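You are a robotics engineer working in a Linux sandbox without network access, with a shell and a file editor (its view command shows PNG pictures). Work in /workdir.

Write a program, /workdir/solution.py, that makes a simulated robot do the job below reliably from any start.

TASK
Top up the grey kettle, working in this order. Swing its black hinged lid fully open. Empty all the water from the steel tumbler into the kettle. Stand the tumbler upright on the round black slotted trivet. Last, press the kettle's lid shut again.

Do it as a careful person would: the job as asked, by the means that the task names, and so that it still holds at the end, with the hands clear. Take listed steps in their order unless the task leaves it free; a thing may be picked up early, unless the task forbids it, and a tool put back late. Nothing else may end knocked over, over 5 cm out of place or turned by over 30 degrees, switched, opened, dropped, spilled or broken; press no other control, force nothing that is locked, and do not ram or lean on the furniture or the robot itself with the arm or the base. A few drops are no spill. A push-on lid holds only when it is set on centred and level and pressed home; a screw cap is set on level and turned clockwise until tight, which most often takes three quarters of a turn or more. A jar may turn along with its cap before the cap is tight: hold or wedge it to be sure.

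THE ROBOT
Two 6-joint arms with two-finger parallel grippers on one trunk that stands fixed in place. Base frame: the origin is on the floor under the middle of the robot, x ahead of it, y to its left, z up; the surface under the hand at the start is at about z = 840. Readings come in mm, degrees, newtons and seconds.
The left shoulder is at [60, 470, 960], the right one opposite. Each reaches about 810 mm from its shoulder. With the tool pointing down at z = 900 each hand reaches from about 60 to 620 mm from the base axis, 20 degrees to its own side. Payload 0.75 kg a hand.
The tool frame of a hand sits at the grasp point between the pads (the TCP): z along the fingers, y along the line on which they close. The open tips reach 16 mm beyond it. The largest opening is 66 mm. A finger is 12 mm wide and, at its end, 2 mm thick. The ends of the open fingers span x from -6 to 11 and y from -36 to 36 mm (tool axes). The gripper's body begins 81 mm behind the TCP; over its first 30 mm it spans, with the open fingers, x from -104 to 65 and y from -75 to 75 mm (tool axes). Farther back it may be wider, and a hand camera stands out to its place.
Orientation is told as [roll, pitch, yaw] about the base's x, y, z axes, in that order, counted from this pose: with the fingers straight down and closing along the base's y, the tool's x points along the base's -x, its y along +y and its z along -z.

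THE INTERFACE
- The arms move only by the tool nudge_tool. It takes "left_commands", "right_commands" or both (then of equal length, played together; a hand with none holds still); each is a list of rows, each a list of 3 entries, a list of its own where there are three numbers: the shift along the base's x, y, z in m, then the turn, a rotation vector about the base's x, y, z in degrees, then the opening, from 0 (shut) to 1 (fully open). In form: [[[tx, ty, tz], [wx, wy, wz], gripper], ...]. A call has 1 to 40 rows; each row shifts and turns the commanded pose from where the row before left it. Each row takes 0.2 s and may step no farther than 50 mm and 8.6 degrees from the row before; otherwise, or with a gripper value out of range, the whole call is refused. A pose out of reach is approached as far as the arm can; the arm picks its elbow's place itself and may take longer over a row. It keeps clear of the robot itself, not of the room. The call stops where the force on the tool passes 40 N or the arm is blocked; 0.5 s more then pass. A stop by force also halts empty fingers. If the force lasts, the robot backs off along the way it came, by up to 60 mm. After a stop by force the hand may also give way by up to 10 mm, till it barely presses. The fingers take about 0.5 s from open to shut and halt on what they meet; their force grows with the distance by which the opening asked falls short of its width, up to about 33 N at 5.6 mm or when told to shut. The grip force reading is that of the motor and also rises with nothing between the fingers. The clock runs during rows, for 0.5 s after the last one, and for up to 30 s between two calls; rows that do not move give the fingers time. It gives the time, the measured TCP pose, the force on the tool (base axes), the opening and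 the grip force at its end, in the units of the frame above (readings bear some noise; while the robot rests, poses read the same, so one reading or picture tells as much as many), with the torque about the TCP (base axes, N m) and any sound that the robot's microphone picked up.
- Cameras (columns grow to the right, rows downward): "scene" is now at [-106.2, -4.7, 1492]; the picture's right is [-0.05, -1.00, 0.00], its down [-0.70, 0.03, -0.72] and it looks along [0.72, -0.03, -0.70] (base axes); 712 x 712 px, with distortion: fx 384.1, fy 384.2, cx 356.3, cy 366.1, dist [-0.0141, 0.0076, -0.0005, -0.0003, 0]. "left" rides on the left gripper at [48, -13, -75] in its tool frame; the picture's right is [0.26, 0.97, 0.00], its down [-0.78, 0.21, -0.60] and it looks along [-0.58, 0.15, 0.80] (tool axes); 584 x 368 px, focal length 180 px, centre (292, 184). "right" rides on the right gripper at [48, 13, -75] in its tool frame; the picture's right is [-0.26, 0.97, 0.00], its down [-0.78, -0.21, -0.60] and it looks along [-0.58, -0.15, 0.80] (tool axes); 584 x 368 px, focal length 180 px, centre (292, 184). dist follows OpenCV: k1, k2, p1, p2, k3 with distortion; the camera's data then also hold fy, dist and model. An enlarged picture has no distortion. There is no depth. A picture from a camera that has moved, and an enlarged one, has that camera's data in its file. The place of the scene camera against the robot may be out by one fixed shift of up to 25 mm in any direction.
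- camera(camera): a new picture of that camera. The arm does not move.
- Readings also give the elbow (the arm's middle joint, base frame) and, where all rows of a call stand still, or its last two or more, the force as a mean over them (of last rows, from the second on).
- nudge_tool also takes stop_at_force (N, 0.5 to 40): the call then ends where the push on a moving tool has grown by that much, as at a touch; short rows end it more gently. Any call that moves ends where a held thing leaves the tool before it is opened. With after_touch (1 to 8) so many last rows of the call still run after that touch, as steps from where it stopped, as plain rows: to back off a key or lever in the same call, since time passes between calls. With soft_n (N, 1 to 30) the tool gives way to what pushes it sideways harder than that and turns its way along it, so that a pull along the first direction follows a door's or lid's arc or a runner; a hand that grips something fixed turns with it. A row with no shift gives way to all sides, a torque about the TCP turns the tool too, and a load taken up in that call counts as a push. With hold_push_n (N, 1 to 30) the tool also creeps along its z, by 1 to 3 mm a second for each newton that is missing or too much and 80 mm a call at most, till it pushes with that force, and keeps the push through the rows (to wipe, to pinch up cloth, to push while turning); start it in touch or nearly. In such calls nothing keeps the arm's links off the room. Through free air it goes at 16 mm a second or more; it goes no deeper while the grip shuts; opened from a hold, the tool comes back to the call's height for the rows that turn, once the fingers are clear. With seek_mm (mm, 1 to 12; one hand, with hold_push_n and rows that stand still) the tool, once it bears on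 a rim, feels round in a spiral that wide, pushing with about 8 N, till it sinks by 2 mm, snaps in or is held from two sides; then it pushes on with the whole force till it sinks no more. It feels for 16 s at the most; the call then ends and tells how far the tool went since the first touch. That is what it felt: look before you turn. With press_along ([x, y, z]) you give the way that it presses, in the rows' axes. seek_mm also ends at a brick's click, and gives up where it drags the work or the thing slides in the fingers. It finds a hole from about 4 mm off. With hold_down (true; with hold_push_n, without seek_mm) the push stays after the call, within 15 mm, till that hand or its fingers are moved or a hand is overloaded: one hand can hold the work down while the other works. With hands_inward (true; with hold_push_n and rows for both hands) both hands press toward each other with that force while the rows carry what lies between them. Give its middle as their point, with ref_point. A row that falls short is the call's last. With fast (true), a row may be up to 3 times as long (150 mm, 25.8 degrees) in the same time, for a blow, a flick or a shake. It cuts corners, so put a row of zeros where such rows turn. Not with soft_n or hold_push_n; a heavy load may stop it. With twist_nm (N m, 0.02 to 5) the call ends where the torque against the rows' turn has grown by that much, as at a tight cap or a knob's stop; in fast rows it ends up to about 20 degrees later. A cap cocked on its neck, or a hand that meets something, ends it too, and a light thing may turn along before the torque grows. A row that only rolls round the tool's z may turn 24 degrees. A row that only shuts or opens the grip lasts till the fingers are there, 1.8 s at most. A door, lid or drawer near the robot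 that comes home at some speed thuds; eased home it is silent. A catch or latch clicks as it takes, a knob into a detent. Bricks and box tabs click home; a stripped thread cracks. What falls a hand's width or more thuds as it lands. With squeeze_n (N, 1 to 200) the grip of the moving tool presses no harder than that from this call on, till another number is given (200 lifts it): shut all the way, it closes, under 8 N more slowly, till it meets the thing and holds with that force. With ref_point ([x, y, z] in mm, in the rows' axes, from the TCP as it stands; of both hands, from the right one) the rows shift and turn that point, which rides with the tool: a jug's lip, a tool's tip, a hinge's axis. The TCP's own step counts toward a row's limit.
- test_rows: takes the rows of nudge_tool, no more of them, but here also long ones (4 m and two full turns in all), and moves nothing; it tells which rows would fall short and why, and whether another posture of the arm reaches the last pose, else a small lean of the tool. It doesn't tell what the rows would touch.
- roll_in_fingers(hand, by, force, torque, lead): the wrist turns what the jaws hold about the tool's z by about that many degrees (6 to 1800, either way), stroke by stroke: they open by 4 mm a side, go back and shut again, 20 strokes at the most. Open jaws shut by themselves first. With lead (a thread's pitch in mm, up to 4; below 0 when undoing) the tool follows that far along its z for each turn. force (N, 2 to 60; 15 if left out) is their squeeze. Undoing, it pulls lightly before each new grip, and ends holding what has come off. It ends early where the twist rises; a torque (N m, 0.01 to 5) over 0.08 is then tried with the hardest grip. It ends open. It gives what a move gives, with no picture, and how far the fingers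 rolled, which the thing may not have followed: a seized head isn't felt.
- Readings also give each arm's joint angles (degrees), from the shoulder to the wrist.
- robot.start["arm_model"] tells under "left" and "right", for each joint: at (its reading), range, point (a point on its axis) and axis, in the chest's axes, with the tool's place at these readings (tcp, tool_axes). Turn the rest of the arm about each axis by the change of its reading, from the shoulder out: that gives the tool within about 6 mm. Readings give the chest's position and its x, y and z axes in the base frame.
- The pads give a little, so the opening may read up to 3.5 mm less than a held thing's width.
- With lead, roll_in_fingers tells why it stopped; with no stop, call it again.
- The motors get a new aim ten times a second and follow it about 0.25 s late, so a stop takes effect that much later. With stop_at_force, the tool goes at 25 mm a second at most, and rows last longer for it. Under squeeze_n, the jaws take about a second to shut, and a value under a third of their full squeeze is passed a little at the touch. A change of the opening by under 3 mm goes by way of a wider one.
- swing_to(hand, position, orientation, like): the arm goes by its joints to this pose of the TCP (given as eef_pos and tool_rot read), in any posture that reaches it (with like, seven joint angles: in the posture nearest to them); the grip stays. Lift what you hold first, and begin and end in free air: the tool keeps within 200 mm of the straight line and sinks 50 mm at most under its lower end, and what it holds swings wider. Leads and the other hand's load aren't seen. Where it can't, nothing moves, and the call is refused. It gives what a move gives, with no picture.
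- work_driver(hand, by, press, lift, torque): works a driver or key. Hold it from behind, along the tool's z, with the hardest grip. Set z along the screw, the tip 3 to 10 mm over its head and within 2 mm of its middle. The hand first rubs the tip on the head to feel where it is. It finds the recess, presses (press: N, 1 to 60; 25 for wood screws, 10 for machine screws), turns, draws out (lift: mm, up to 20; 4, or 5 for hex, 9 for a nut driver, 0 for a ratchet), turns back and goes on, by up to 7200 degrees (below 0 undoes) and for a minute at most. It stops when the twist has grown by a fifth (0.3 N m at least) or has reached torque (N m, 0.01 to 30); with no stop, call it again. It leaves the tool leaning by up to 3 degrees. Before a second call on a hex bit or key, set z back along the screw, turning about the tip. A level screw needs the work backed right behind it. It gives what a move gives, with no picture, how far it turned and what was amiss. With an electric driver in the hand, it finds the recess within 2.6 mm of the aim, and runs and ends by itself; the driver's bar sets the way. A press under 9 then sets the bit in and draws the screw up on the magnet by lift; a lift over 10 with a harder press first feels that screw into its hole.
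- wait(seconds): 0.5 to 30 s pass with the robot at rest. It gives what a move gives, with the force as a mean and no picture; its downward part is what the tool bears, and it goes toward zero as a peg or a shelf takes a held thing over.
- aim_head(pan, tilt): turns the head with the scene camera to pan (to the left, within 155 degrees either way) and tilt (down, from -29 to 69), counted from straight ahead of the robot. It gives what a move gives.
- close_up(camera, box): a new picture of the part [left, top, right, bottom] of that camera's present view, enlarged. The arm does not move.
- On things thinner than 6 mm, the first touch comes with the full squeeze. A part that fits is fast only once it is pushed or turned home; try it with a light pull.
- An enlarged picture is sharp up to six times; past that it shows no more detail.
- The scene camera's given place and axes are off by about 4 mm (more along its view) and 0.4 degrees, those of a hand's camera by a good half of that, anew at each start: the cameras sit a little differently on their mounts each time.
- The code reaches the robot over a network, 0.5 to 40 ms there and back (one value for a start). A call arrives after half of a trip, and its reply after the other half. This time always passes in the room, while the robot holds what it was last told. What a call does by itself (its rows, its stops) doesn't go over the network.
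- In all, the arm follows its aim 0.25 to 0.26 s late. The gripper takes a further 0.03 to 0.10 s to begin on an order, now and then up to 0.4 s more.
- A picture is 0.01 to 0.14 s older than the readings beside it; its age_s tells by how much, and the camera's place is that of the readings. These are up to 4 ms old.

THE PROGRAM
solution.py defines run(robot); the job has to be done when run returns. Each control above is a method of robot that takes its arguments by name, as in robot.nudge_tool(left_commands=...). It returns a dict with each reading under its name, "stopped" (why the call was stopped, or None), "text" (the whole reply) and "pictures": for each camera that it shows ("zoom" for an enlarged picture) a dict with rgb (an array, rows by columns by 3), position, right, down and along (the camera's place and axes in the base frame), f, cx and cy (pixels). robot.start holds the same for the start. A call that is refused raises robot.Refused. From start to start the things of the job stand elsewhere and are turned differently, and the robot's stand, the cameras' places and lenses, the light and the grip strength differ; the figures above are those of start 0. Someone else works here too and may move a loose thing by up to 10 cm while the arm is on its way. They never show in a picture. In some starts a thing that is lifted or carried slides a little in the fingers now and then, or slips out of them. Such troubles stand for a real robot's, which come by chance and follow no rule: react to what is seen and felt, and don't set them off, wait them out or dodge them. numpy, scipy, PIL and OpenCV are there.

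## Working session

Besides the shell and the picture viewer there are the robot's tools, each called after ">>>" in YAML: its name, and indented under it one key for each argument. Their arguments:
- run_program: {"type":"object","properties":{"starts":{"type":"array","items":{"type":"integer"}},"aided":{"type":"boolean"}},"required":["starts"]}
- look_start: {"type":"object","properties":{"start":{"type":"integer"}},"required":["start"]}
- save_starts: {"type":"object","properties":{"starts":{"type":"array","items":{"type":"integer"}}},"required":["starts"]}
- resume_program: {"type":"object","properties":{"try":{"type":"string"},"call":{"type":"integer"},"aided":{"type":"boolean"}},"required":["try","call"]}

Start 0 reads:
time: 0.0
left_eef_pos: [300.2, 469.6, 1158.4]
left_tool_rot: [0.1, 0.3, 0.1]
left_force: [-0.3, 0.7, 0.7]
left_moment: [-0.02, 0.03, -0.05]
left_opening: 66.1
left_grasp_force: 0.0
left_joint angles: [0.1, -19.3, 0.0, 90.8, -0.1, 108.9, 0.1]
left_elbow: [17.5, 472.0, 1262.7]
right_eef_pos: [300.6, -469.7, 1158.4]
right_tool_rot: [0.1, 0.3, -0.1]
right_force: [1.1, -0.5, 0.4]
right_moment: [0.0, -0.02, 0.0]
right_opening: 66.0
right_grasp_force: 0.0
right_joint angles: [0.0, -19.3, 0.0, 90.7, 0.1, 108.9, 0.1]
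right_elbow: [15.9, -471.2, 1262.1]
chest position: [-0.2, -0.0, 960.0]
chest axes: [[1.0, 0.0, 0.0], [0.0, 1.0, 0.0], [0.0, 0.0, 1.0]]
head pan, tilt: [-2.7, 44.1]
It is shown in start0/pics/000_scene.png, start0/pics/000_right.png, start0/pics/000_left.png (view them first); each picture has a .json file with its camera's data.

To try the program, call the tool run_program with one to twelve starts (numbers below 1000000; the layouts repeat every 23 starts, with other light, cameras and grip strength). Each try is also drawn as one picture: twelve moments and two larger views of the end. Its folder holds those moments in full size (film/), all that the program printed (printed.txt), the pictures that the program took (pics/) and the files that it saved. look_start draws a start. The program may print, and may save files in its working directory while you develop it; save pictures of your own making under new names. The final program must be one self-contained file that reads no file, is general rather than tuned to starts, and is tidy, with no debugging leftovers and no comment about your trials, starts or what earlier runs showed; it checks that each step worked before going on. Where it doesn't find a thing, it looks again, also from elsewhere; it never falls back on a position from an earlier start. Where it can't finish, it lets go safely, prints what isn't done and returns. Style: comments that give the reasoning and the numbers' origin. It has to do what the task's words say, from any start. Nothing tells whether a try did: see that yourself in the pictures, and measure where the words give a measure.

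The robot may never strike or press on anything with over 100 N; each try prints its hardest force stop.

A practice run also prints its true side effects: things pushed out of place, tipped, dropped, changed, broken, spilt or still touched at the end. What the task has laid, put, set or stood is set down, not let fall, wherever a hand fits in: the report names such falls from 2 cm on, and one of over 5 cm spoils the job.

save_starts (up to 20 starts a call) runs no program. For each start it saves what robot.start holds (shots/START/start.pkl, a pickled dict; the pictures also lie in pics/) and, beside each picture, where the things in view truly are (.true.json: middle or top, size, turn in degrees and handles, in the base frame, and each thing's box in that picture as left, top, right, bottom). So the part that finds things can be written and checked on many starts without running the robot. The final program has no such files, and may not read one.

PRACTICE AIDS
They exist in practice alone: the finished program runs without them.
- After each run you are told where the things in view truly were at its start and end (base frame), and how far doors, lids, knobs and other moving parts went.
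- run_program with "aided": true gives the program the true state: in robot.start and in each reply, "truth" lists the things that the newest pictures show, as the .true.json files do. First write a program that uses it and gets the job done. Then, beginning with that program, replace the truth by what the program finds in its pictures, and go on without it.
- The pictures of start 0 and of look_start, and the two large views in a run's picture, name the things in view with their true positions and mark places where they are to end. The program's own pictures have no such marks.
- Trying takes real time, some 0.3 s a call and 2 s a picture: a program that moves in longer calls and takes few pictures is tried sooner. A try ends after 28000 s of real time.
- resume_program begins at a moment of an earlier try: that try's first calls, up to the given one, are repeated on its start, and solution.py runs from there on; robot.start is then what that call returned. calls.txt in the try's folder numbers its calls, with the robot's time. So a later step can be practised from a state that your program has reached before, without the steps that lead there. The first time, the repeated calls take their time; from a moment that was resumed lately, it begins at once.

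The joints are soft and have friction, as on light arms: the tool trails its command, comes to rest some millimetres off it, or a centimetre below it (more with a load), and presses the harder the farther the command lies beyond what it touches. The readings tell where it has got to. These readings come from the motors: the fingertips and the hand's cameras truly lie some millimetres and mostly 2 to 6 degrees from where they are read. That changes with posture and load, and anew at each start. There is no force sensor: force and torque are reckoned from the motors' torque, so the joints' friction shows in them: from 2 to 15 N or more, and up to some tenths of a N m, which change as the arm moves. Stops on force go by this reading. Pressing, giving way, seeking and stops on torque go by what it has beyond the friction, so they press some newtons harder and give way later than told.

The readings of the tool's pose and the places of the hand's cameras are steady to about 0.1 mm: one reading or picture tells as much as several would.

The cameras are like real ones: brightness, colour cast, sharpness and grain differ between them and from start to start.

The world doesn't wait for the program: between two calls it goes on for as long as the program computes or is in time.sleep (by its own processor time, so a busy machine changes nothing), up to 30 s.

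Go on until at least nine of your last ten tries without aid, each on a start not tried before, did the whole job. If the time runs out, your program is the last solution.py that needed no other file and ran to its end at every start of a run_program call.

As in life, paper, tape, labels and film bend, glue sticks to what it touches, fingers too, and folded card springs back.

```bash
cd /workdir; ls -laR . | head -50; cat start0/pics/*.json; nproc; free -g; python3 -c "import cv2, scipy, numpy; print(cv2.__version__, scipy.__version__, numpy.__version__)"; pip list 2>/dev/null
```

```text
.:
total 16
drwxr-xr-x  4 agent agent 4096 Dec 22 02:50 .
drwxr-xr-x 22 root  root  4096 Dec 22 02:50 ..
drwxr-xr-x  2 agent agent 4096 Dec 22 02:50 pics
drwxr-xr-x  3 agent agent 4096 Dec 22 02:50 start0

./pics:
total 8
drwxr-xr-x 2 agent agent 4096 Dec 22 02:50 .
drwxr-xr-x 4 agent agent 4096 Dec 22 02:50 ..

./start0:
total 12
drwxr-xr-x 3 agent agent 4096 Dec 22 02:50 .
drwxr-xr-x 4 agent agent 4096 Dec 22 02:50 ..
drwxr-xr-x 2 agent agent 4096 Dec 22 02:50 pics

./start0/pics:
total 1136
drwxr-xr-x 2 agent agent   4096 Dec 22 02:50 .
drwxr-xr-x 3 agent agent   4096 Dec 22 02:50 ..
-rw-r--r-- 1 agent agent    196 Jan  1  1970 000_left.json
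-rw-r--r-- 1 agent agent 265861 Jan  1  1970 000_left.png
-rw-r--r-- 1 agent agent    198 Jan  1  1970 000_right.json
-rw-r--r-- 1 agent agent 259144 Jan  1  1970 000_right.png
-rw-r--r-- 1 agent agent    276 Jan  1  1970 000_scene.json
-rw-r--r-- 1 agent agent 613309 Jan  1  1970 000_scene.png
{"position": [253.3, 457.1, 1233.9], "right": [-0.2582, 0.9661, 0.0032], "down": [0.7794, 0.2063, 0.5917], "along": [0.5709, 0.1553, -0.8062], "f": 180.4, "cx": 292.0, "cy": 184.0, "age_s": 0.032}{"position": [252.4, -457.8, 1233.3], "right": [0.2568, 0.9665, -0.0006], "down": [0.7799, -0.2069, 0.5906], "along": [0.5708, -0.1521, -0.8069], "f": 180.4, "cx": 292.0, "cy": 184.0, "age_s": 0.04}{"position": [-106.2, -4.7, 1492.0], "right": [-0.0472, -0.9989, 0.0], "down": [-0.6954, 0.0329, -0.7178], "along": [0.717, -0.0339, -0.6962], "f": 384.1, "cx": 356.3, "cy": 366.1, "fy": 384.2, "dist": [-0.0141, 0.0076, -0.0005, -0.0003, 0], "model": "radial", "age_s": 0.033}2
               total        used        free      shared  buff/cache   available
Mem:               3           0           3           0           0           3
Swap:              0           0           0
4.12.0 1.16.1 2.3.5
```

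View /workdir/start0/pics/000_scene.png

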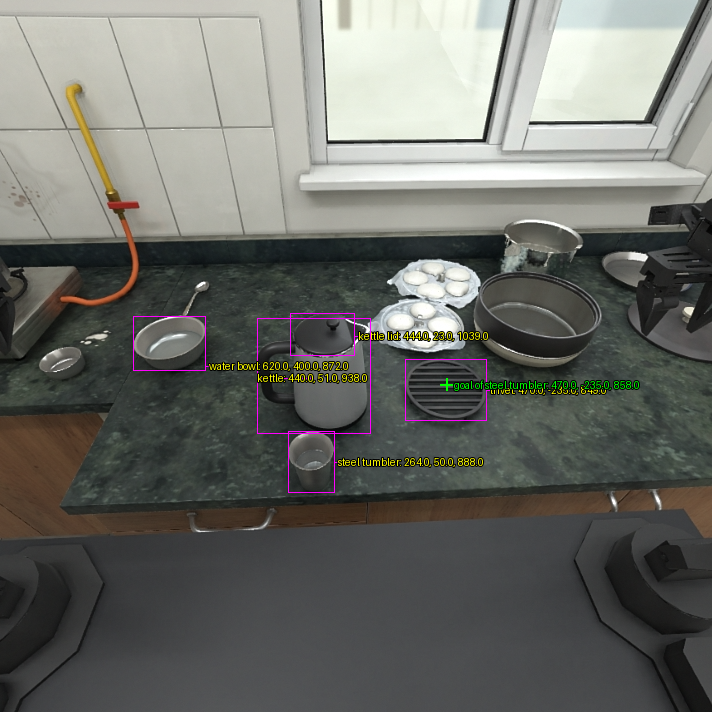

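View /workdir/start0/pics/000_right.png

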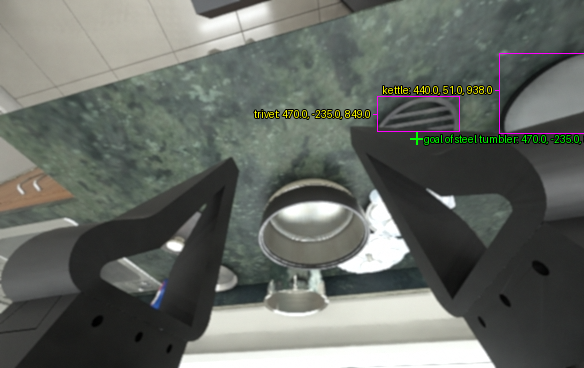

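View /workdir/start0/pics/000_left.png

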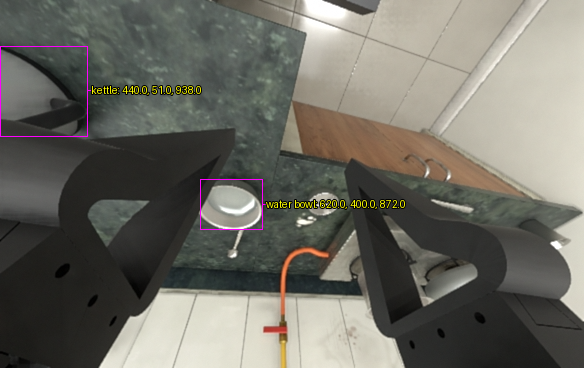

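>>> save_starts:
  starts: [0,1,2,3,4,5,6,7,8,9,10,11,12,13,14,15,16,17,18,19]

```text
shots/0: start.pkl, pics/000_scene.true.json, pics/000_right.true.json, pics/000_left.true.json
shots/1: start.pkl, pics/000_scene.true.json, pics/000_right.true.json, pics/000_left.true.json
shots/2: start.pkl, pics/000_scene.true.json, pics/000_right.true.json, pics/000_left.true.json
shots/3: start.pkl, pics/000_scene.true.json, pics/000_right.true.json, pics/000_left.true.json
shots/4: start.pkl, pics/000_scene.true.json, pics/000_right.true.json, pics/000_left.true.json
shots/5: start.pkl, pics/000_scene.true.json, pics/000_right.true.json, pics/000_left.true.json
shots/6: start.pkl, pics/000_scene.true.json, pics/000_right.true.json, pics/000_left.true.json
shots/7: start.pkl, pics/000_scene.true.json, pics/000_right.true.json, pics/000_left.true.json
shots/8: start.pkl, pics/000_scene.true.json, pics/000_right.true.json, pics/000_left.true.json
shots/9: start.pkl, pics/000_scene.true.json, pics/000_right.true.json, pics/000_left.true.json
shots/10: start.pkl, pics/000_scene.true.json, pics/000_right.true.json, pics/000_left.true.json
shots/11: start.pkl, pics/000_scene.true.json, pics/000_right.true.json, pics/000_left.true.json
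shots/12: start.pkl, pics/000_scene.true.json, pics/000_right.true.json, pics/000_left.true.json
shots/13: start.pkl, pics/000_scene.true.json, pics/000_right.true.json, pics/000_left.true.json
shots/14: start.pkl, pics/000_scene.true.json, pics/000_right.true.json, pics/000_left.true.json
shots/15: start.pkl, pics/000_scene.true.json, pics/000_right.true.json, pics/000_left.true.json
shots/16: start.pkl, pics/000_scene.true.json, pics/000_right.true.json, pics/000_left.true.json
shots/17: start.pkl, pics/000_scene.true.json, pics/000_right.true.json, pics/000_left.true.json
shots/18: start.pkl, pics/000_scene.true.json, pics/000_right.true.json, pics/000_left.true.json
shots/19: start.pkl, pics/000_scene.true.json, pics/000_right.true.json, pics/000_left.true.json
```

>>> save_starts:
  starts: [20,21,22]

```text
shots/20: start.pkl, pics/000_scene.true.json, pics/000_right.true.json, pics/000_left.true.json
shots/21: start.pkl, pics/000_scene.true.json, pics/000_right.true.json, pics/000_left.true.json
shots/22: start.pkl, pics/000_scene.true.json, pics/000_right.true.json, pics/000_left.true.json
```

```bash
cd /workdir; cat shots/0/pics/000_scene.true.json; echo; python3 -c "
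import pickle
d=pickle.load(open('shots/0/start.pkl','rb'))
for k,v in d.items():
    if k=='pictures':
        for c,p in v.items(): print(c,{a:(b if a!='rgb' else b.shape) for a,b in p.items()})
    else: print(k,repr(v))
"
```

```text
{"time_s": 0.0, "things": [{"name": "kettle lid", "centre": [444.0, 23.0, 1039.0], "handles": [[447.0, 7.0, 1062.0]], "moves": "turns", "axis": [-0.99, -0.16, 0.0], "pivot": [435.0, 81.0, 1039.0], "now": -0.0, "shut_open": [0.0, 82.0], "box": [290, 313, 354, 355]}, {"name": "steel tumbler", "centre": [264.0, 50.0, 888.0], "size": [76.0, 76.0, 97.0], "yaw": -94.0, "tilt": 0, "foot_top_z": [840.0, 937.0], "box": [288, 431, 334, 492]}, {"name": "kettle", "centre": [440.0, 51.0, 938.0], "size": [219.0, 156.0, 196.0], "yaw": 99.0, "tilt": 0, "foot_top_z": [840.0, 1036.0], "handles": [[425.0, 143.0, 953.0]], "box": [257, 318, 370, 433]}, {"name": "trivet", "top": [470.0, -235.0, 858.0], "size": [122.0, 122.0], "yaw": 88.0}, {"name": "trivet", "centre": [470.0, -235.0, 849.0], "size": [180.0, 180.0, 18.0], "yaw": 88.0, "tilt": 0, "foot_top_z": [840.0, 858.0], "box": [405, 359, 486, 420]}, {"name": "water bowl", "centre": [620.0, 400.0, 872.0], "size": [162.0, 162.0, 65.0], "yaw": -90.0, "tilt": 0, "foot_top_z": [840.0, 905.0], "box": [133, 316, 205, 370]}]}
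stopped None
text 'time: 0.0\nleft_eef_pos: [300.2, 469.6, 1158.4]\nleft_tool_rot: [0.1, 0.3, 0.1]\nleft_force: [-0.3, 0.7, 0.7]\nleft_moment: [-0.02, 0.03, -0.05]\nleft_opening: 66.1\nleft_grasp_force: 0.0\nleft_joint angles: [0.1, -19.3, 0.0, 90.8, -0.1, 108.9, 0.1]\nleft_elbow: [17.5, 472.0, 1262.7]\nright_eef_pos: [300.6, -469.7, 1158.4]\nright_tool_rot: [0.1, 0.3, -0.1]\nright_force: [1.1, -0.5, 0.4]\nright_moment: [0.0, -0.02, 0.0]\nright_opening: 66.0\nright_grasp_force: 0.0\nright_joint angles: [0.0, -19.3, 0.0, 90.7, 0.1, 108.9, 0.1]\nright_elbow: [15.9, -471.2, 1262.1]\nchest position: [-0.2, -0.0, 960.0]\nchest axes: [[1.0, 0.0, 0.0], [0.0, 1.0, 0.0], [0.0, 0.0, 1.0]]\nhead pan, tilt: [-2.7, 44.1]'
time 0.0
left_eef_pos [300.2, 469.6, 1158.4]
left_tool_rot [0.1, 0.3, 0.1]
left_force [-0.3, 0.7, 0.7]
left_moment [-0.02, 0.03, -0.05]
left_opening 66.1
left_grasp_force 0.0
left_joint angles [0.1, -19.3, 0.0, 90.8, -0.1, 108.9, 0.1]
left_elbow [17.5, 472.0, 1262.7]
right_eef_pos [300.6, -469.7, 1158.4]
right_tool_rot [0.1, 0.3, -0.1]
right_force [1.1, -0.5, 0.4]
right_moment [0.0, -0.02, 0.0]
right_opening 66.0
right_grasp_force 0.0
right_joint angles [0.0, -19.3, 0.0, 90.7, 0.1, 108.9, 0.1]
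right_elbow [15.9, -471.2, 1262.1]
chest position [-0.2, -0.0, 960.0]
chest axes [[1.0, 0.0, 0.0], [0.0, 1.0, 0.0], [0.0, 0.0, 1.0]]
head pan, tilt [-2.7, 44.1]
scene {'position': array([-106.2,   -4.7, 1492. ]), 'right': array([-0.0472, -0.9989,  0.    ]), 'down': array([-0.6954,  0.0329, -0.7178]), 'along': array([ 0.717 , -0.0339, -0.6962]), 'f': 384.1, 'cx': 356.3, 'cy': 366.1, 'fy': 384.2, 'dist': array([-0.0141,  0.0076, -0.0005, -0.0003,  0.    ]), 'model': 'radial', 'age_s': 0.033, 'rgb': (712, 712, 3)}
right {'position': array([ 252.4, -457.8, 1233.3]), 'right': array([ 2.568e-01,  9.665e-01, -6.000e-04]), 'down': array([ 0.7799, -0.2069,  0.5906]), 'along': array([ 0.5708, -0.1521, -0.8069]), 'f': 180.4, 'cx': 292.0, 'cy': 184.0, 'age_s': 0.04, 'rgb': (368, 584, 3)}
left {'position': array([ 253.3,  457.1, 1233.9]), 'right': array([-0.2582,  0.9661,  0.0032]), 'down': array([0.7794, 0.2063, 0.5917]), 'along': array([ 0.5709,  0.1553, -0.8062]), 'f': 180.4, 'cx': 292.0, 'cy': 184.0, 'age_s': 0.032, 'rgb': (368, 584, 3)}
arm_model {'left': {'at': [0.14, -19.32, 0.0, 90.79, -0.08, 108.88, 0.15], 'range': [[-175.0, 175.0], [-104.0, 70.0], [0.0, 0.0], [2.0, 178.0], [-175.0, 175.0], [-105.0, 126.0], [-175.0, 175.0]], 'point': [[60.0, 470.0, -48.1], [60.0, 470.0, 0.0], [60.0, 470.0, 0.0], [17.0, 470.1, 302.8], [206.6, 469.6, 366.4], [301.4, 469.4, 398.1], [300.8, 469.6, 293.4]], 'axis': [[0.0, 0.0, -1.0], [0.0024, 1.0, 0.0], [0.0, 0.0, 0.0], [0.0024, 1.0, 0.0], [-0.9482, 0.0023, -0.3177], [0.002, 1.0, 0.0014], [0.0062, -0.0014, 1.0]], 'slides': [False, False, False, False, False, False, False], 'tcp': [300.2, 469.7, 198.4], 'tool_axes': [[-1.0, -0.0014, 0.0054], [-0.0014, 1.0, 0.0014], [-0.0054, 0.0014, -1.0]]}, 'right': {'at': [-0.01, -19.26, 0.0, 90.73, 0.08, 108.89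, 0.08], 'range': [[-175.0, 175.0], [-104.0, 70.0], [0.0, 0.0], [2.0, 178.0], [-175.0, 175.0], [-105.0, 126.0], [-175.0, 175.0]], 'point': [[60.0, -470.0, -48.0], [60.0, -470.0, 0.0], [60.0, -470.0, 0.0], [17.3, -470.0, 302.9], [206.9, -470.0, 366.4], [301.7, -470.0, 398.2], [301.1, -469.9, 293.4]], 'axis': [[0.0, 0.0, 1.0], [0.0002, 1.0, 0.0], [0.0, 0.0, 0.0], [0.0002, 1.0, 0.0], [0.9482, -0.0002, 0.3177], [-0.0003, 1.0, 0.0014], [-0.0063, 0.0014, -1.0]], 'slides': [False, False, False, False, False, False, False], 'tcp': [300.6, -469.8, 198.4], 'tool_axes': [[-1.0, 0.0019, 0.0055], [0.0019, 1.0, 0.0014], [-0.0055, 0.0014, -1.0]]}}
```

```bash
cd /workdir; python3 -c "
import json
for s in range(23):
    t=json.load(open(f'shots/{s}/pics/000_scene.true.json'))
    print(s, json.dumps(t)[:1500])
" | cut -c1-1100; mkdir -p dev; python3 -c "
import cv2, numpy as np
for g in range(2):
    ims=[]
    for s in range(g*12,g*12+12):
        if s<23:
            im=cv2.imread(f'/workdir/shots/{s}/pics/000_scene.png')[200:560,60:660].copy()
            cv2.putText(im,str(s),(5,25),0,1,(0,255,255),2)
        else: im=np.zeros_like(im)
        ims.append(im)
    cv2.imwrite(f'/workdir/dev/m{g}.png',np.vstack([np.hstack(ims[i:i+3]) for i in range(0,12,3)]))
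"
```

```text
0 {"time_s": 0.0, "things": [{"name": "kettle lid", "centre": [444.0, 23.0, 1039.0], "handles": [[447.0, 7.0, 1062.0]], "moves": "turns", "axis": [-0.99, -0.16, 0.0], "pivot": [435.0, 81.0, 1039.0], "now": -0.0, "shut_open": [0.0, 82.0], "box": [290, 313, 354, 355]}, {"name": "steel tumbler", "centre": [264.0, 50.0, 888.0], "size": [76.0, 76.0, 97.0], "yaw": -94.0, "tilt": 0, "foot_top_z": [840.0, 937.0], "box": [288, 431, 334, 492]}, {"name": "kettle", "centre": [440.0, 51.0, 938.0], "size": [219.0, 156.0, 196.0], "yaw": 99.0, "tilt": 0, "foot_top_z": [840.0, 1036.0], "handles": [[425.0, 143.0, 953.0]], "box": [257, 318, 370, 433]}, {"name": "trivet", "top": [470.0, -235.0, 858.0], "size": [122.0, 122.0], "yaw": 88.0}, {"name": "trivet", "centre": [470.0, -235.0, 849.0], "size": [180.0, 180.0, 18.0], "yaw": 88.0, "tilt": 0, "foot_top_z": [840.0, 858.0], "box": [405, 359, 486, 420]}, {"name": "water bowl", "centre": [620.0, 400.0, 872.0], "size": [162.0, 162.0, 65.0], "yaw": -90.0, "tilt": 0, "foot_top_z": [840.0, 905.0], "box": [133, 316, 205, 370]}]}
1 {"time_s": 0.0, "things": [{"name": "kettle lid", "centre": [499.0, 77.0, 1039.0], "handles": [[485.0, 84.0, 1062.0]], "moves": "turns", "axis": [0.46, 0.89, 0.0], "pivot": [551.0, 50.0, 1039.0], "now": -0.0, "shut_open": [0.0, 82.0], "box": [323, 339, 368, 367]}, {"name": "steel tumbler", "centre": [316.0, -201.0, 888.0], "size": [76.0, 76.0, 97.0], "yaw": 87.0, "tilt": 0, "foot_top_z": [840.0, 937.0], "box": [440, 425, 477, 471]}, {"name": "kettle", "centre": [524.0, 64.0, 938.0], "size": [219.0, 156.0, 196.0], "yaw": -27.0, "tilt": 0, "foot_top_z": [840.0, 1036.0], "handles": [[607.0, 20.0, 953.0]], "box": [322, 335, 374, 424]}, {"name": "trivet", "top": [473.0, -168.0, 858.0], "size": [122.0, 122.0], "yaw":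 93.0}, {"name": "small steel bowl", "centre": [580.0, 550.0, 858.0], "size": [86.0, 86.0, 37.0], "yaw": -90.0, "tilt": 0, "foot_top_z": [840.0, 877.0], "box": [195, 364, 224, 387]}]}
2 {"time_s": 0.0, "things": [{"name": "kettle lid", "centre": [415.0, 61.0, 1039.0], "handles": [[401.0, 53.0, 1062.0]], "moves": "turns", "axis": [-0.46, 0.89, 0.0], "pivot": [467.0, 87.0, 1039.0], "now": -0.0, "shut_open": [0.0, 82.0], "box": [257, 372, 308, 407]}, {"name": "steel tumbler", "centre": [385.0, -117.0, 888.0], "size": [76.0, 76.0, 97.0], "yaw": 70.0, "tilt": 0, "foot_top_z": [840.0, 937.0], "box": [343, 405, 372, 445]}, {"name": "kettle", "centre": [440.0, 73.0, 938.0], "size": [219.0, 156.0, 196.0], "yaw": 27.0, "tilt": 0, "foot_top_z": [840.0, 1036.0], "handles": [[523.0, 116.0, 953.0]], "box": [258, 369, 322, 464]}, {"name": "trivet", "top": [390.0, -306.0, 858.0], "size": [122.0, 122.0], "yaw": -73.0}, {"name": "trivet", "centre": [390.0, -306.0, 849.0], "size": [180.0, 180.0, 18.0], "yaw": -73.0, "tilt": 0, "foot_top_z": [840.0, 858.0], "box": [389, 402, 452, 451]}, {"name": "small steel bowl", "centre": [580.0, 600.0, 858.0], "size": [86.0, 86.0, 37.0], "yaw": -90.0, "tilt": 0, "foot_top_z": [840.0, 877.0], "box": [87, 403, 127, 431]}, {"name": "water bowl", "ce
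3 {"time_s": 0.0, "things": [{"name": "kettle lid", "centre": [520.0, 40.0, 1039.0], "handles": [[523.0, 24.0, 1062.0]], "moves": "turns", "axis": [-0.98, -0.17, 0.0], "pivot": [510.0, 98.0, 1039.0], "now": -0.0, "shut_open": [0.0, 82.0], "box": [253, 321, 303, 350]}, {"name": "steel tumbler", "centre": [339.0, -20.0, 888.0], "size": [76.0, 76.0, 97.0], "yaw": 18.0, "tilt": 0, "foot_top_z": [840.0, 937.0], "box": [299, 404, 334, 450]}, {"name": "kettle", "centre": [516.0, 68.0, 938.0], "size": [219.0, 156.0, 196.0], "yaw": 100.0, "tilt": 0, "foot_top_z": [840.0, 1036.0], "handles": [[499.0, 160.0, 953.0]], "box": [229, 323, 321, 412]}, {"name": "trivet", "top": [405.0, -269.0, 858.0], "size": [122.0, 122.0], "yaw": -95.0}, {"name": "trivet", "centre": [405.0, -269.0, 849.0], "size": [180.0, 180.0, 18.0], "yaw": -95.0, "tilt": 0, "foot_top_z": [840.0, 858.0], "box": [376, 378, 444, 431]}]}
4 {"time_s": 0.0, "things": [{"name": "kettle lid", "centre": [464.0, 52.0, 1039.0], "handles": [[462.0, 36.0, 1062.0]], "moves": "turns", "axis": [-0.99, 0.15, 0.0], "pivot": [473.0, 110.0, 1039.0], "now": -0.0, "shut_open": [0.0, 82.0], "box": [330, 311, 378, 341]}, {"name": "steel tumbler", "centre": [348.0, -244.0, 888.0], "size": [76.0, 76.0, 97.0], "yaw": -30.0, "tilt": 0, "foot_top_z": [840.0, 937.0], "box": [458, 384, 497, 428]}, {"name": "kettle", "centre": [469.0, 80.0, 938.0], "size": [219.0, 156.0, 196.0], "yaw": 82.0, "tilt": 0, "foot_top_z": [840.0, 1036.0], "handles": [[482.0, 173.0, 953.0]], "box": [307, 319, 391, 402]}, {"name": "trivet", "top": [526.0, -178.0, 858.0], "size": [122.0, 122.0], "yaw": -176.0}]}
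5 {"time_s": 0.0, "things": [{"name": "kettle lid", "centre": [513.0, 39.0, 1039.0], "handles": [[502.0, 27.0, 1062.0]], "moves": "turns", "axis": [-0.72, 0.7, 0.0], "pivot": [554.0, 80.0, 1039.0], "now": -0.0, "shut_open": [0.0, 82.0], "box": [315, 313, 366, 344]}, {"name": "steel tumbler", "centre": [263.0, -25.0, 888.0], "size": [76.0, 76.0, 97.0], "yaw": 87.0, "tilt": 0, "foot_top_z": [840.0, 937.0], "box": [351, 428, 389, 479]}, {"name": "kettle", "centre": [533.0, 59.0, 938.0], "size": [219.0, 156.0, 196.0], "yaw": 46.0, "tilt": 0, "foot_top_z": [840.0, 1036.0], "handles": [[598.0, 126.0, 953.0]], "box": [304, 313, 372, 407]}, {"name": "trivet", "top": [415.0, -226.0, 858.0], "size": [122.0, 122.0], "yaw": 79.0}, {"name": "trivet", "centre": [415.0, -226.0, 849.0], "size": [180.0, 180.0, 18.0], "yaw": 79.0, "tilt": 0, "foot_top_z": [840.0, 858.0], "box": [410, 383, 483, 442]}, {"name": "water bowl", "centre": [620.0, 400.0, 872.0], "size": [162.0, 162.0, 65.0], "yaw": -90.0, "tilt": 0, "foot_top_z": [840.0, 905.0], "box": [187, 328, 246, 373]}]}
6 {"time_s": 0.0, "things": [{"name": "kettle lid", "centre": [469.0, 104.0, 1039.0], "handles": [[460.0, 118.0, 1062.0]], "moves": "turns", "axis": [0.82, 0.57, 0.0], "pivot": [502.0, 56.0, 1039.0], "now": -0.0, "shut_open": [0.0, 82.0], "box": [258, 335, 305, 365]}, {"name": "steel tumbler", "centre": [265.0, -1.0, 888.0], "size": [76.0, 76.0, 97.0], "yaw": -171.0, "tilt": 0, "foot_top_z": [840.0, 937.0], "box": [314, 421, 347, 466]}, {"name": "kettle", "centre": [485.0, 81.0, 938.0], "size": [219.0, 156.0, 196.0], "yaw": -55.0, "tilt": 0, "foot_top_z": [840.0, 1036.0], "handles": [[538.0, 4.0, 953.0]], "box": [251, 335, 328, 421]}, {"name": "trivet", "top": [361.0, -229.0, 858.0], "size": [122.0, 122.0], "yaw": 78.0}, {"name":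 "trivet", "centre": [361.0, -229.0, 849.0], "size": [180.0, 180.0, 18.0], "yaw": 78.0, "tilt": 0, "foot_top_z": [840.0, 858.0], "box": [379, 389, 443, 442]}, {"name": "water bowl", "centre": [620.0, 400.0, 872.0], "size": [162.0, 162.0, 65.0], "yaw": -90.0, "tilt": 0, "foot_top_z": [840.0, 905.0], "box": [171, 344, 226, 384]}]}
7 {"time_s": 0.0, "things": [{"name": "kettle lid", "centre": [549.0, 34.0, 1039.0], "handles": [[545.0, 49.0, 1062.0]], "moves": "turns", "axis": [0.97, 0.25, 0.0], "pivot": [563.0, -23.0, 1039.0], "now": -0.0, "shut_open": [0.0, 82.0], "box": [253, 338, 298, 366]}, {"name": "steel tumbler", "centre": [287.0, -97.0, 888.0], "size": [76.0, 76.0, 97.0], "yaw": 61.0, "tilt": 0, "foot_top_z": [840.0, 937.0], "box": [328, 434, 362, 480]}, {"name": "kettle", "centre": [556.0, 7.0, 938.0], "size": [219.0, 156.0, 196.0], "yaw": -76.0, "tilt": 0, "foot_top_z": [840.0, 1036.0], "handles": [[579.0, -84.0, 953.0]], "box": [241, 343, 325, 424]}, {"name": "trivet", "top": [362.0, -274.0, 858.0], "size": [122.0, 122.0], "yaw": -179.0}, {"name": "trivet", "centre": [362.0, -274.0, 849.0], "size": [180.0, 180.0, 18.0], "yaw": -179.0, "tilt": 0, "foot_top_z": [840.0, 858.0], "box": [370, 405, 437, 459]}, {"name": "small steel bowl", "centre": [580.0, 600.0, 858.0], "size": [86.0, 86.0, 37.0], "yaw": -90.0, "tilt": 0, "foot_top_z": [840.0, 877.0], "box": [49, 410, 93, 441]}, {"name": "water bowl", "ce
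8 {"time_s": 0.0, "things": [{"name": "kettle lid", "centre": [595.0, 121.0, 1039.0], "handles": [[609.0, 113.0, 1062.0]], "moves": "turns", "axis": [-0.52, -0.85, 0.0], "pivot": [545.0, 152.0, 1039.0], "now": -0.0, "shut_open": [0.0, 82.0], "box": [318, 290, 362, 316]}, {"name": "steel tumbler", "centre": [345.0, 17.0, 888.0], "size": [76.0, 76.0, 97.0], "yaw": 46.0, "tilt": 0, "foot_top_z": [840.0, 937.0], "box": [354, 389, 386, 433]}, {"name": "kettle", "centre": [571.0, 136.0, 938.0], "size": [219.0, 156.0, 196.0], "yaw": 149.0, "tilt": 0, "foot_top_z": [840.0, 1036.0], "handles": [[491.0, 185.0, 953.0]], "box": [307, 292, 367, 374]}, {"name": "trivet", "top": [420.0, -226.0, 858.0], "size": [122.0, 122.0], "yaw": -179.0}, {"name": "trivet", "centre": [420.0, -226.0, 849.0], "size": [180.0, 180.0, 18.0], "yaw": -179.0, "tilt": 0, "foot_top_z": [840.0, 858.0], "box": [428, 381, 498, 436]}]}
9 {"time_s": 0.0, "things": [{"name": "kettle lid", "centre": [498.0, 149.0, 1039.0], "handles": [[497.0, 133.0, 1062.0]], "moves": "turns", "axis": [-1.0, 0.07, 0.0], "pivot": [503.0, 207.0, 1039.0], "now": -0.0, "shut_open": [0.0, 82.0], "box": [274, 312, 326, 343]}, {"name": "steel tumbler", "centre": [280.0, -105.0, 888.0], "size": [76.0, 76.0, 97.0], "yaw": 25.0, "tilt": 0, "foot_top_z": [840.0, 937.0], "box": [398, 421, 436, 472]}, {"name": "kettle", "centre": [500.0, 177.0, 938.0], "size": [219.0, 156.0, 196.0], "yaw": 86.0, "tilt": 0, "foot_top_z": [840.0, 1036.0], "handles": [[507.0, 271.0, 953.0]], "box": [251, 318, 341, 408]}, {"name": "trivet", "top": [452.0, -181.0, 858.0], "size": [122.0, 122.0], "yaw": -92.0}, {"name": "water bowl", "centre": [620.0, 450.0, 872.0], "size": [162.0, 162.0, 65.0], "yaw": -90.0, "tilt": 0, "foot_top_z": [840.0, 905.0], "box": [181, 321,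 241, 365]}, {"name": "trivet", "centre": [452.0, -181.0, 849.0], "size": [180.0, 180.0, 18.0], "yaw": -92.0, "tilt": 0, "foot_top_z": [840.0, 858.0], "box": [401, 374, 473, 429]}]}
10 {"time_s": 0.0, "things": [{"name": "kettle lid", "centre": [557.0, 99.0, 1039.0], "handles": [[542.0, 92.0, 1062.0]], "moves": "turns", "axis": [-0.42, 0.91, 0.0], "pivot": [610.0, 123.0, 1039.0], "now": -0.0, "shut_open": [0.0, 82.0], "box": [244, 265, 305, 301]}, {"name": "steel tumbler", "centre": [295.0, -199.0, 888.0], "size": [76.0, 76.0, 97.0], "yaw": 152.0, "tilt": 0, "foot_top_z": [840.0, 937.0], "box": [425, 393, 469, 450]}, {"name": "kettle", "centre": [583.0, 110.0, 938.0], "size": [219.0, 156.0, 196.0], "yaw": 25.0, "tilt": 0, "foot_top_z": [840.0, 1036.0], "handles": [[668.0, 149.0, 953.0]], "box": [244, 262, 322, 379]}, {"name": "trivet", "top": [457.0, -210.0, 858.0], "size": [122.0, 122.0], "yaw": 86.0}, {"name": "trivet", "centre": [457.0, -210.0, 849.0], "size": [180.0, 180.0, 18.0], "yaw": 86.0, "tilt": 0, "foot_top_z": [840.0, 858.0], "box": [386, 344, 469, 405]}, {"name": "water bowl", "centre": [620.0, 400.0, 872.0], "size": [162.0, 162.0, 65.0], "yaw": -90.0, "tilt": 0, "foot_top_z": [840.0, 905.0], "box": [116, 303, 190, 359]}, {"name": "small steel bowl"
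11 {"time_s": 0.0, "things": [{"name": "kettle lid", "centre": [524.0, 223.0, 1039.0], "handles": [[509.0, 226.0, 1062.0]], "moves": "turns", "axis": [0.26, 0.96, 0.0], "pivot": [580.0, 207.0, 1039.0], "now": -0.0, "shut_open": [0.0, 82.0], "box": [254, 274, 310, 307]}, {"name": "steel tumbler", "centre": [268.0, 110.0, 888.0], "size": [76.0, 76.0, 97.0], "yaw": 104.0, "tilt": 0, "foot_top_z": [840.0, 937.0], "box": [300, 405, 340, 460]}, {"name": "kettle", "centre": [551.0, 215.0, 938.0], "size": [219.0, 156.0, 196.0], "yaw": -15.0, "tilt": 0, "foot_top_z": [840.0, 1036.0], "handles": [[642.0, 190.0, 953.0]], "box": [254, 270, 325, 380]}, {"name": "trivet", "top": [460.0, -130.0, 858.0], "size": [122.0, 122.0], "yaw": -90.0}, {"name": "water bowl", "centre": [620.0, 450.0, 872.0], "size": [162.0, 162.0, 65.0], "yaw": -90.0, "tilt": 0, "foot_top_z": [840.0, 905.0], "box": [182, 292, 245, 340]}]}
12 {"time_s": 0.0, "things": [{"name": "kettle lid", "centre": [541.0, 105.0, 1039.0], "handles": [[542.0, 89.0, 1062.0]], "moves": "turns", "axis": [-1.0, -0.02, 0.0], "pivot": [541.0, 163.0, 1039.0], "now": -0.0, "shut_open": [0.0, 82.0], "box": [287, 282, 328, 307]}, {"name": "steel tumbler", "centre": [323.0, 121.0, 888.0], "size": [76.0, 76.0, 97.0], "yaw": -37.0, "tilt": 0, "foot_top_z": [840.0, 937.0], "box": [287, 370, 318, 412]}, {"name": "kettle", "centre": [541.0, 133.0, 938.0], "size": [219.0, 156.0, 196.0], "yaw": 91.0, "tilt": 0, "foot_top_z": [840.0, 1036.0], "handles": [[540.0, 227.0, 953.0]], "box": [265, 286, 344, 364]}, {"name": "trivet", "top": [438.0, -115.0, 858.0], "size": [122.0, 122.0], "yaw": -104.0}, {"name": "water bowl", "centre": [620.0, 500.0, 872.0], "size": [162.0, 162.0, 65.0], "yaw": -90.0, "tilt": 0, "foot_top_z": [840.0, 905.0], "box": [168, 304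, 222, 344]}]}
13 {"time_s": 0.0, "things": [{"name": "kettle lid", "centre": [633.0, 183.0, 1039.0], "handles": [[621.0, 172.0, 1062.0]], "moves": "turns", "axis": [-0.6, 0.8, 0.0], "pivot": [680.0, 217.0, 1039.0], "now": -0.0, "shut_open": [0.0, 82.0], "box": [326, 329, 370, 354]}, {"name": "steel tumbler", "centre": [436.0, 110.0, 888.0], "size": [76.0, 76.0, 97.0], "yaw": 45.0, "tilt": 0, "foot_top_z": [840.0, 937.0], "box": [344, 414, 377, 459]}, {"name": "kettle", "centre": [656.0, 199.0, 938.0], "size": [219.0, 156.0, 196.0], "yaw": 37.0, "tilt": 0, "foot_top_z": [840.0, 1036.0], "handles": [[731.0, 255.0, 953.0]], "box": [322, 327, 374, 416]}, {"name": "trivet", "top": [378.0, -134.0, 858.0], "size": [122.0, 122.0], "yaw": 113.0}, {"name": "water bowl", "centre": [620.0, 500.0, 872.0], "size": [162.0, 162.0, 65.0], "yaw": -90.0, "tilt": 0, "foot_top_z": [840.0, 905.0], "box": [216, 357, 271, 398]}]}
14 {"time_s": 0.0, "things": [{"name": "kettle lid", "centre": [617.0, 210.0, 1039.0], "handles": [[626.0, 196.0, 1062.0]], "moves": "turns", "axis": [-0.83, -0.55, 0.0], "pivot": [585.0, 258.0, 1039.0], "now": -0.0, "shut_open": [0.0, 82.0], "box": [249, 258, 304, 287]}, {"name": "steel tumbler", "centre": [347.0, 83.0, 888.0], "size": [76.0, 76.0, 97.0], "yaw": 30.0, "tilt": 0, "foot_top_z": [840.0, 937.0], "box": [305, 380, 345, 434]}, {"name": "kettle", "centre": [602.0, 233.0, 938.0], "size": [219.0, 156.0, 196.0], "yaw": 123.0, "tilt": 0, "foot_top_z": [840.0, 1036.0], "handles": [[550.0, 311.0, 953.0]], "box": [225, 260, 320, 358]}, {"name": "trivet", "top": [352.0, -138.0, 858.0], "size": [122.0, 122.0], "yaw": 99.0}, {"name": "water bowl", "centre": [620.0, 500.0, 872.0], "size": [162.0, 162.0, 65.0], "yaw": -90.0, "tilt": 0, "foot_top_z": [840.0, 905.0], "box":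 [140, 299, 207, 348]}]}
15 {"time_s": 0.0, "things": [{"name": "kettle lid", "centre": [446.0, 59.0, 1039.0], "handles": [[445.0, 43.0, 1062.0]], "moves": "turns", "axis": [-1.0, 0.1, 0.0], "pivot": [452.0, 117.0, 1039.0], "now": -0.0, "shut_open": [0.0, 82.0], "box": [237, 359, 299, 402]}, {"name": "steel tumbler", "centre": [362.0, -110.0, 888.0], "size": [76.0, 76.0, 97.0], "yaw": -26.0, "tilt": 0, "foot_top_z": [840.0, 937.0], "box": [350, 427, 391, 484]}, {"name": "kettle", "centre": [449.0, 87.0, 938.0], "size": [219.0, 156.0, 196.0], "yaw": 85.0, "tilt": 0, "foot_top_z": [840.0, 1036.0], "handles": [[458.0, 180.0, 953.0]], "box": [206, 366, 323, 480]}, {"name": "trivet", "top": [399.0, -296.0, 858.0], "size": [122.0, 122.0], "yaw": 83.0}, {"name": "trivet", "centre": [399.0, -296.0, 849.0], "size": [180.0, 180.0, 18.0], "yaw": 83.0, "tilt": 0, "foot_top_z": [840.0, 858.0], "box": [410, 414, 496, 481]}, {"name": "small steel bowl", "centre": [580.0, 600.0, 858.0], "size": [86.0, 86.0, 37.0], "yaw": -90.0, "tilt": 0, "foot_top_z": [840.0, 877.0], "box": [15, 405, 65, 441]}, {"name": "water bowl", "cent
16 {"time_s": 0.0, "things": [{"name": "kettle lid", "centre": [395.0, 38.0, 1039.0], "handles": [[399.0, 22.0, 1062.0]], "moves": "turns", "axis": [-0.98, -0.19, 0.0], "pivot": [384.0, 95.0, 1039.0], "now": -0.0, "shut_open": [0.0, 82.0], "box": [258, 340, 324, 386]}, {"name": "steel tumbler", "centre": [283.0, -161.0, 888.0], "size": [76.0, 76.0, 97.0], "yaw": 150.0, "tilt": 0, "foot_top_z": [840.0, 937.0], "box": [390, 420, 431, 475]}, {"name": "kettle", "centre": [390.0, 66.0, 938.0], "size": [219.0, 156.0, 196.0], "yaw": 101.0, "tilt": 0, "foot_top_z": [840.0, 1036.0], "handles": [[372.0, 158.0, 953.0]], "box": [224, 345, 342, 460]}, {"name": "trivet", "top": [340.0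, -361.0, 858.0], "size": [122.0, 122.0], "yaw": -103.0}, {"name": "trivet", "centre": [340.0, -361.0, 849.0], "size": [180.0, 180.0, 18.0], "yaw": -103.0, "tilt": 0, "foot_top_z": [840.0, 858.0], "box": [449, 394, 537, 464]}, {"name": "small steel bowl", "centre": [580.0, 550.0, 858.0], "size": [86.0, 86.0, 37.0], "yaw": -90.0, "tilt": 0, "foot_top_z": [840.0, 877.0], "box": [62, 368, 108, 402]}]}
17 {"time_s": 0.0, "things": [{"name": "kettle lid", "centre": [357.0, 87.0, 1039.0], "handles": [[343.0, 78.0, 1062.0]], "moves": "turns", "axis": [-0.55, 0.83, 0.0], "pivot": [405.0, 119.0, 1039.0], "now": -0.0, "shut_open": [0.0, 82.0], "box": [327, 278, 385, 318]}, {"name": "steel tumbler", "centre": [282.0, -185.0, 888.0], "size": [76.0, 76.0, 97.0], "yaw": -103.0, "tilt": 0, "foot_top_z": [840.0, 937.0], "box": [452, 359, 495, 407]}, {"name": "kettle", "centre": [380.0, 102.0, 938.0], "size": [219.0, 156.0, 196.0], "yaw": 34.0, "tilt": 0, "foot_top_z": [840.0, 1036.0], "handles": [[458.0, 154.0, 953.0]], "box": [324, 272, 387, 383]}, {"name": "trivet", "top": [460.0, -180.0, 858.0], "size": [122.0, 122.0], "yaw": -90.0}, {"name": "water bowl", "centre": [620.0, 400.0, 872.0], "size": [162.0, 162.0, 65.0], "yaw": -90.0, "tilt": 0, "foot_top_z": [840.0, 905.0], "box": [239, 246, 294, 289]}, {"name": "trivet", "centre": [460.0, -180.0, 849.0], "size": [180.0, 180.0, 18.0], "yaw": -90.0, "tilt": 0, "foot_top_z": [840.0, 858.0], "box": [426, 312, 496, 364]}]}
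18 {"time_s": 0.0, "things": [{"name": "kettle lid", "centre": [574.0, 35.0, 1039.0], "handles": [[590.0, 34.0, 1062.0]], "moves": "turns", "axis": [-0.1, -0.99, 0.0], "pivot": [516.0, 41.0, 1039.0], "now": -0.0, "shut_open": [0.0, 82.0], "box": [281, 310, 327, 339]}, {"name": "steel tumbler", "centre": [287.0, -67.0, 888.0], "size": [76.0, 76.0, 97.0], "yaw": -156.0, "tilt": 0, "foot_top_z": [840.0, 937.0], "box": [340, 421, 374, 469]}, {"name": "kettle", "centre": [546.0, 38.0, 938.0], "size": [219.0, 156.0, 196.0], "yaw": 174.0, "tilt": 0, "foot_top_z": [840.0, 1036.0], "handles": [[453.0, 48.0, 953.0]], "box": [281, 308, 337, 400]}, {"name": "trivet", "top": [460.0, -180.0, 858.0], "size": [122.0, 122.0], "yaw": -90.0}, {"name": "water bowl", "centre": [620.0, 400.0, 872.0], "size": [162.0, 162.0, 65.0], "yaw": -90.0, "tilt": 0, "foot_top_z": [840.0, 905.0], "box": [152, 346, 212, 392]}, {"name": "trivet", "centre": [460.0, -180.0, 849.0], "size": [180.0, 180.0, 18.0], "yaw": -90.0, "tilt": 0, "foot_top_z": [840.0, 858.0], "box": [357, 374, 422, 424]}, {"name": "small steel bowl"
19 {"time_s": 0.0, "things": [{"name": "kettle lid", "centre": [436.0, 74.0, 1039.0], "handles": [[428.0, 88.0, 1062.0]], "moves": "turns", "axis": [0.88, 0.47, 0.0], "pivot": [463.0, 23.0, 1039.0], "now": -0.0, "shut_open": [0.0, 82.0], "box": [261, 336, 310, 369]}, {"name": "steel tumbler", "centre": [265.0, -168.0, 888.0], "size": [76.0, 76.0, 97.0], "yaw": -104.0, "tilt": 0, "foot_top_z": [840.0, 937.0], "box": [379, 407, 412, 450]}, {"name": "kettle", "centre": [449.0, 49.0, 938.0], "size": [219.0, 156.0, 196.0], "yaw": -62.0, "tilt": 0, "foot_top_z": [840.0, 1036.0], "handles": [[492.0, -34.0, 953.0]], "box": [253, 338, 335, 425]}, {"name": "trivet", "top": [365.0, -329.0, 858.0], "size":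 [122.0, 122.0], "yaw": 84.0}, {"name": "trivet", "centre": [365.0, -329.0, 849.0], "size": [180.0, 180.0, 18.0], "yaw": 84.0, "tilt": 0, "foot_top_z": [840.0, 858.0], "box": [406, 377, 469, 426]}, {"name": "small steel bowl", "centre": [580.0, 550.0, 858.0], "size": [86.0, 86.0, 37.0], "yaw": -90.0, "tilt": 0, "foot_top_z": [840.0, 877.0], "box": [121, 369, 156, 395]}]}
20 {"time_s": 0.0, "things": [{"name": "kettle lid", "centre": [446.0, 91.0, 1039.0], "handles": [[432.0, 82.0, 1062.0]], "moves": "turns", "axis": [-0.53, 0.85, 0.0], "pivot": [495.0, 121.0, 1039.0], "now": -0.0, "shut_open": [0.0, 82.0], "box": [252, 309, 306, 343]}, {"name": "steel tumbler", "centre": [287.0, -81.0, 888.0], "size": [76.0, 76.0, 97.0], "yaw": -180.0, "tilt": 0, "foot_top_z": [840.0, 937.0], "box": [346, 387, 381, 432]}, {"name": "kettle", "centre": [470.0, 106.0, 938.0], "size": [219.0, 156.0, 196.0], "yaw": 32.0, "tilt": 0, "foot_top_z": [840.0, 1036.0], "handles": [[549.0, 155.0, 953.0]], "box": [253, 307, 322, 405]}, {"name": "trivet", "top": [420.0, -232.0, 858.0], "size": [122.0, 122.0], "yaw": 2.0}, {"name": "trivet", "centre": [420.0, -232.0, 849.0], "size": [180.0, 180.0, 18.0], "yaw": 2.0, "tilt": 0, "foot_top_z": [840.0, 858.0], "box": [377, 350, 443, 400]}, {"name": "water bowl", "centre": [620.0, 400.0, 872.0], "size": [162.0, 162.0, 65.0], "yaw": -90.0, "tilt": 0, "foot_top_z": [840.0, 905.0], "box": [151, 317, 212, 361]}]}
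21 {"time_s": 0.0, "things": [{"name": "kettle lid", "centre": [508.0, 48.0, 1039.0], "handles": [[493.0, 54.0, 1062.0]], "moves": "turns", "axis": [0.39, 0.92, 0.0], "pivot": [562.0, 25.0, 1039.0], "now": -0.0, "shut_open": [0.0, 82.0], "box": [288, 276, 342, 310]}, {"name": "steel tumbler", "centre": [304.0, -95.0, 888.0], "size": [76.0, 76.0, 97.0], "yaw": -32.0, "tilt": 0, "foot_top_z": [840.0, 937.0], "box": [370, 379, 408, 430]}, {"name": "kettle", "centre": [534.0, 37.0, 938.0], "size": [219.0, 156.0, 196.0], "yaw": -23.0, "tilt": 0, "foot_top_z": [840.0, 1036.0], "handles": [[620.0, 0.0, 953.0]], "box": [288, 271, 352, 380]}, {"name": "trivet", "top": [460.0, -280.0, 858.0], "size": [122.0, 122.0], "yaw": -90.0}, {"name": "trivet", "centre": [460.0, -280.0, 849.0], "size": [180.0, 180.0, 18.0], "yaw": -90.0, "tilt": 0, "foot_top_z": [840.0, 858.0], "box": [417, 335, 489, 390]}, {"name": "small steel bowl", "centre": [580.0, 550.0, 858.0], "size": [86.0, 86.0, 37.0], "yaw": -90.0, "tilt": 0, "foot_top_z": [840.0, 877.0], "box": [110, 324, 149, 354]}]}
22 {"time_s": 0.0, "things": [{"name": "kettle lid", "centre": [533.0, 91.0, 1039.0], "handles": [[518.0, 85.0, 1062.0]], "moves": "turns", "axis": [-0.35, 0.94, 0.0], "pivot": [588.0, 110.0, 1039.0], "now": -0.0, "shut_open": [0.0, 82.0], "box": [245, 342, 305, 379]}, {"name": "steel tumbler", "centre": [334.0, 7.0, 888.0], "size": [76.0, 76.0, 97.0], "yaw": -91.0, "tilt": 0, "foot_top_z": [840.0, 937.0], "box": [300, 451, 343, 509]}, {"name": "kettle", "centre": [559.0, 100.0, 938.0], "size": [219.0, 156.0, 196.0], "yaw": 20.0, "tilt": 0, "foot_top_z": [840.0, 1036.0], "handles": [[647.0, 133.0, 953.0]], "box": [245, 338, 320, 454]}, {"name": "trivet", "top": [496.0, -202.0, 858.0], "size": [122.0, 122.0], "yaw": 34.0}]}
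```

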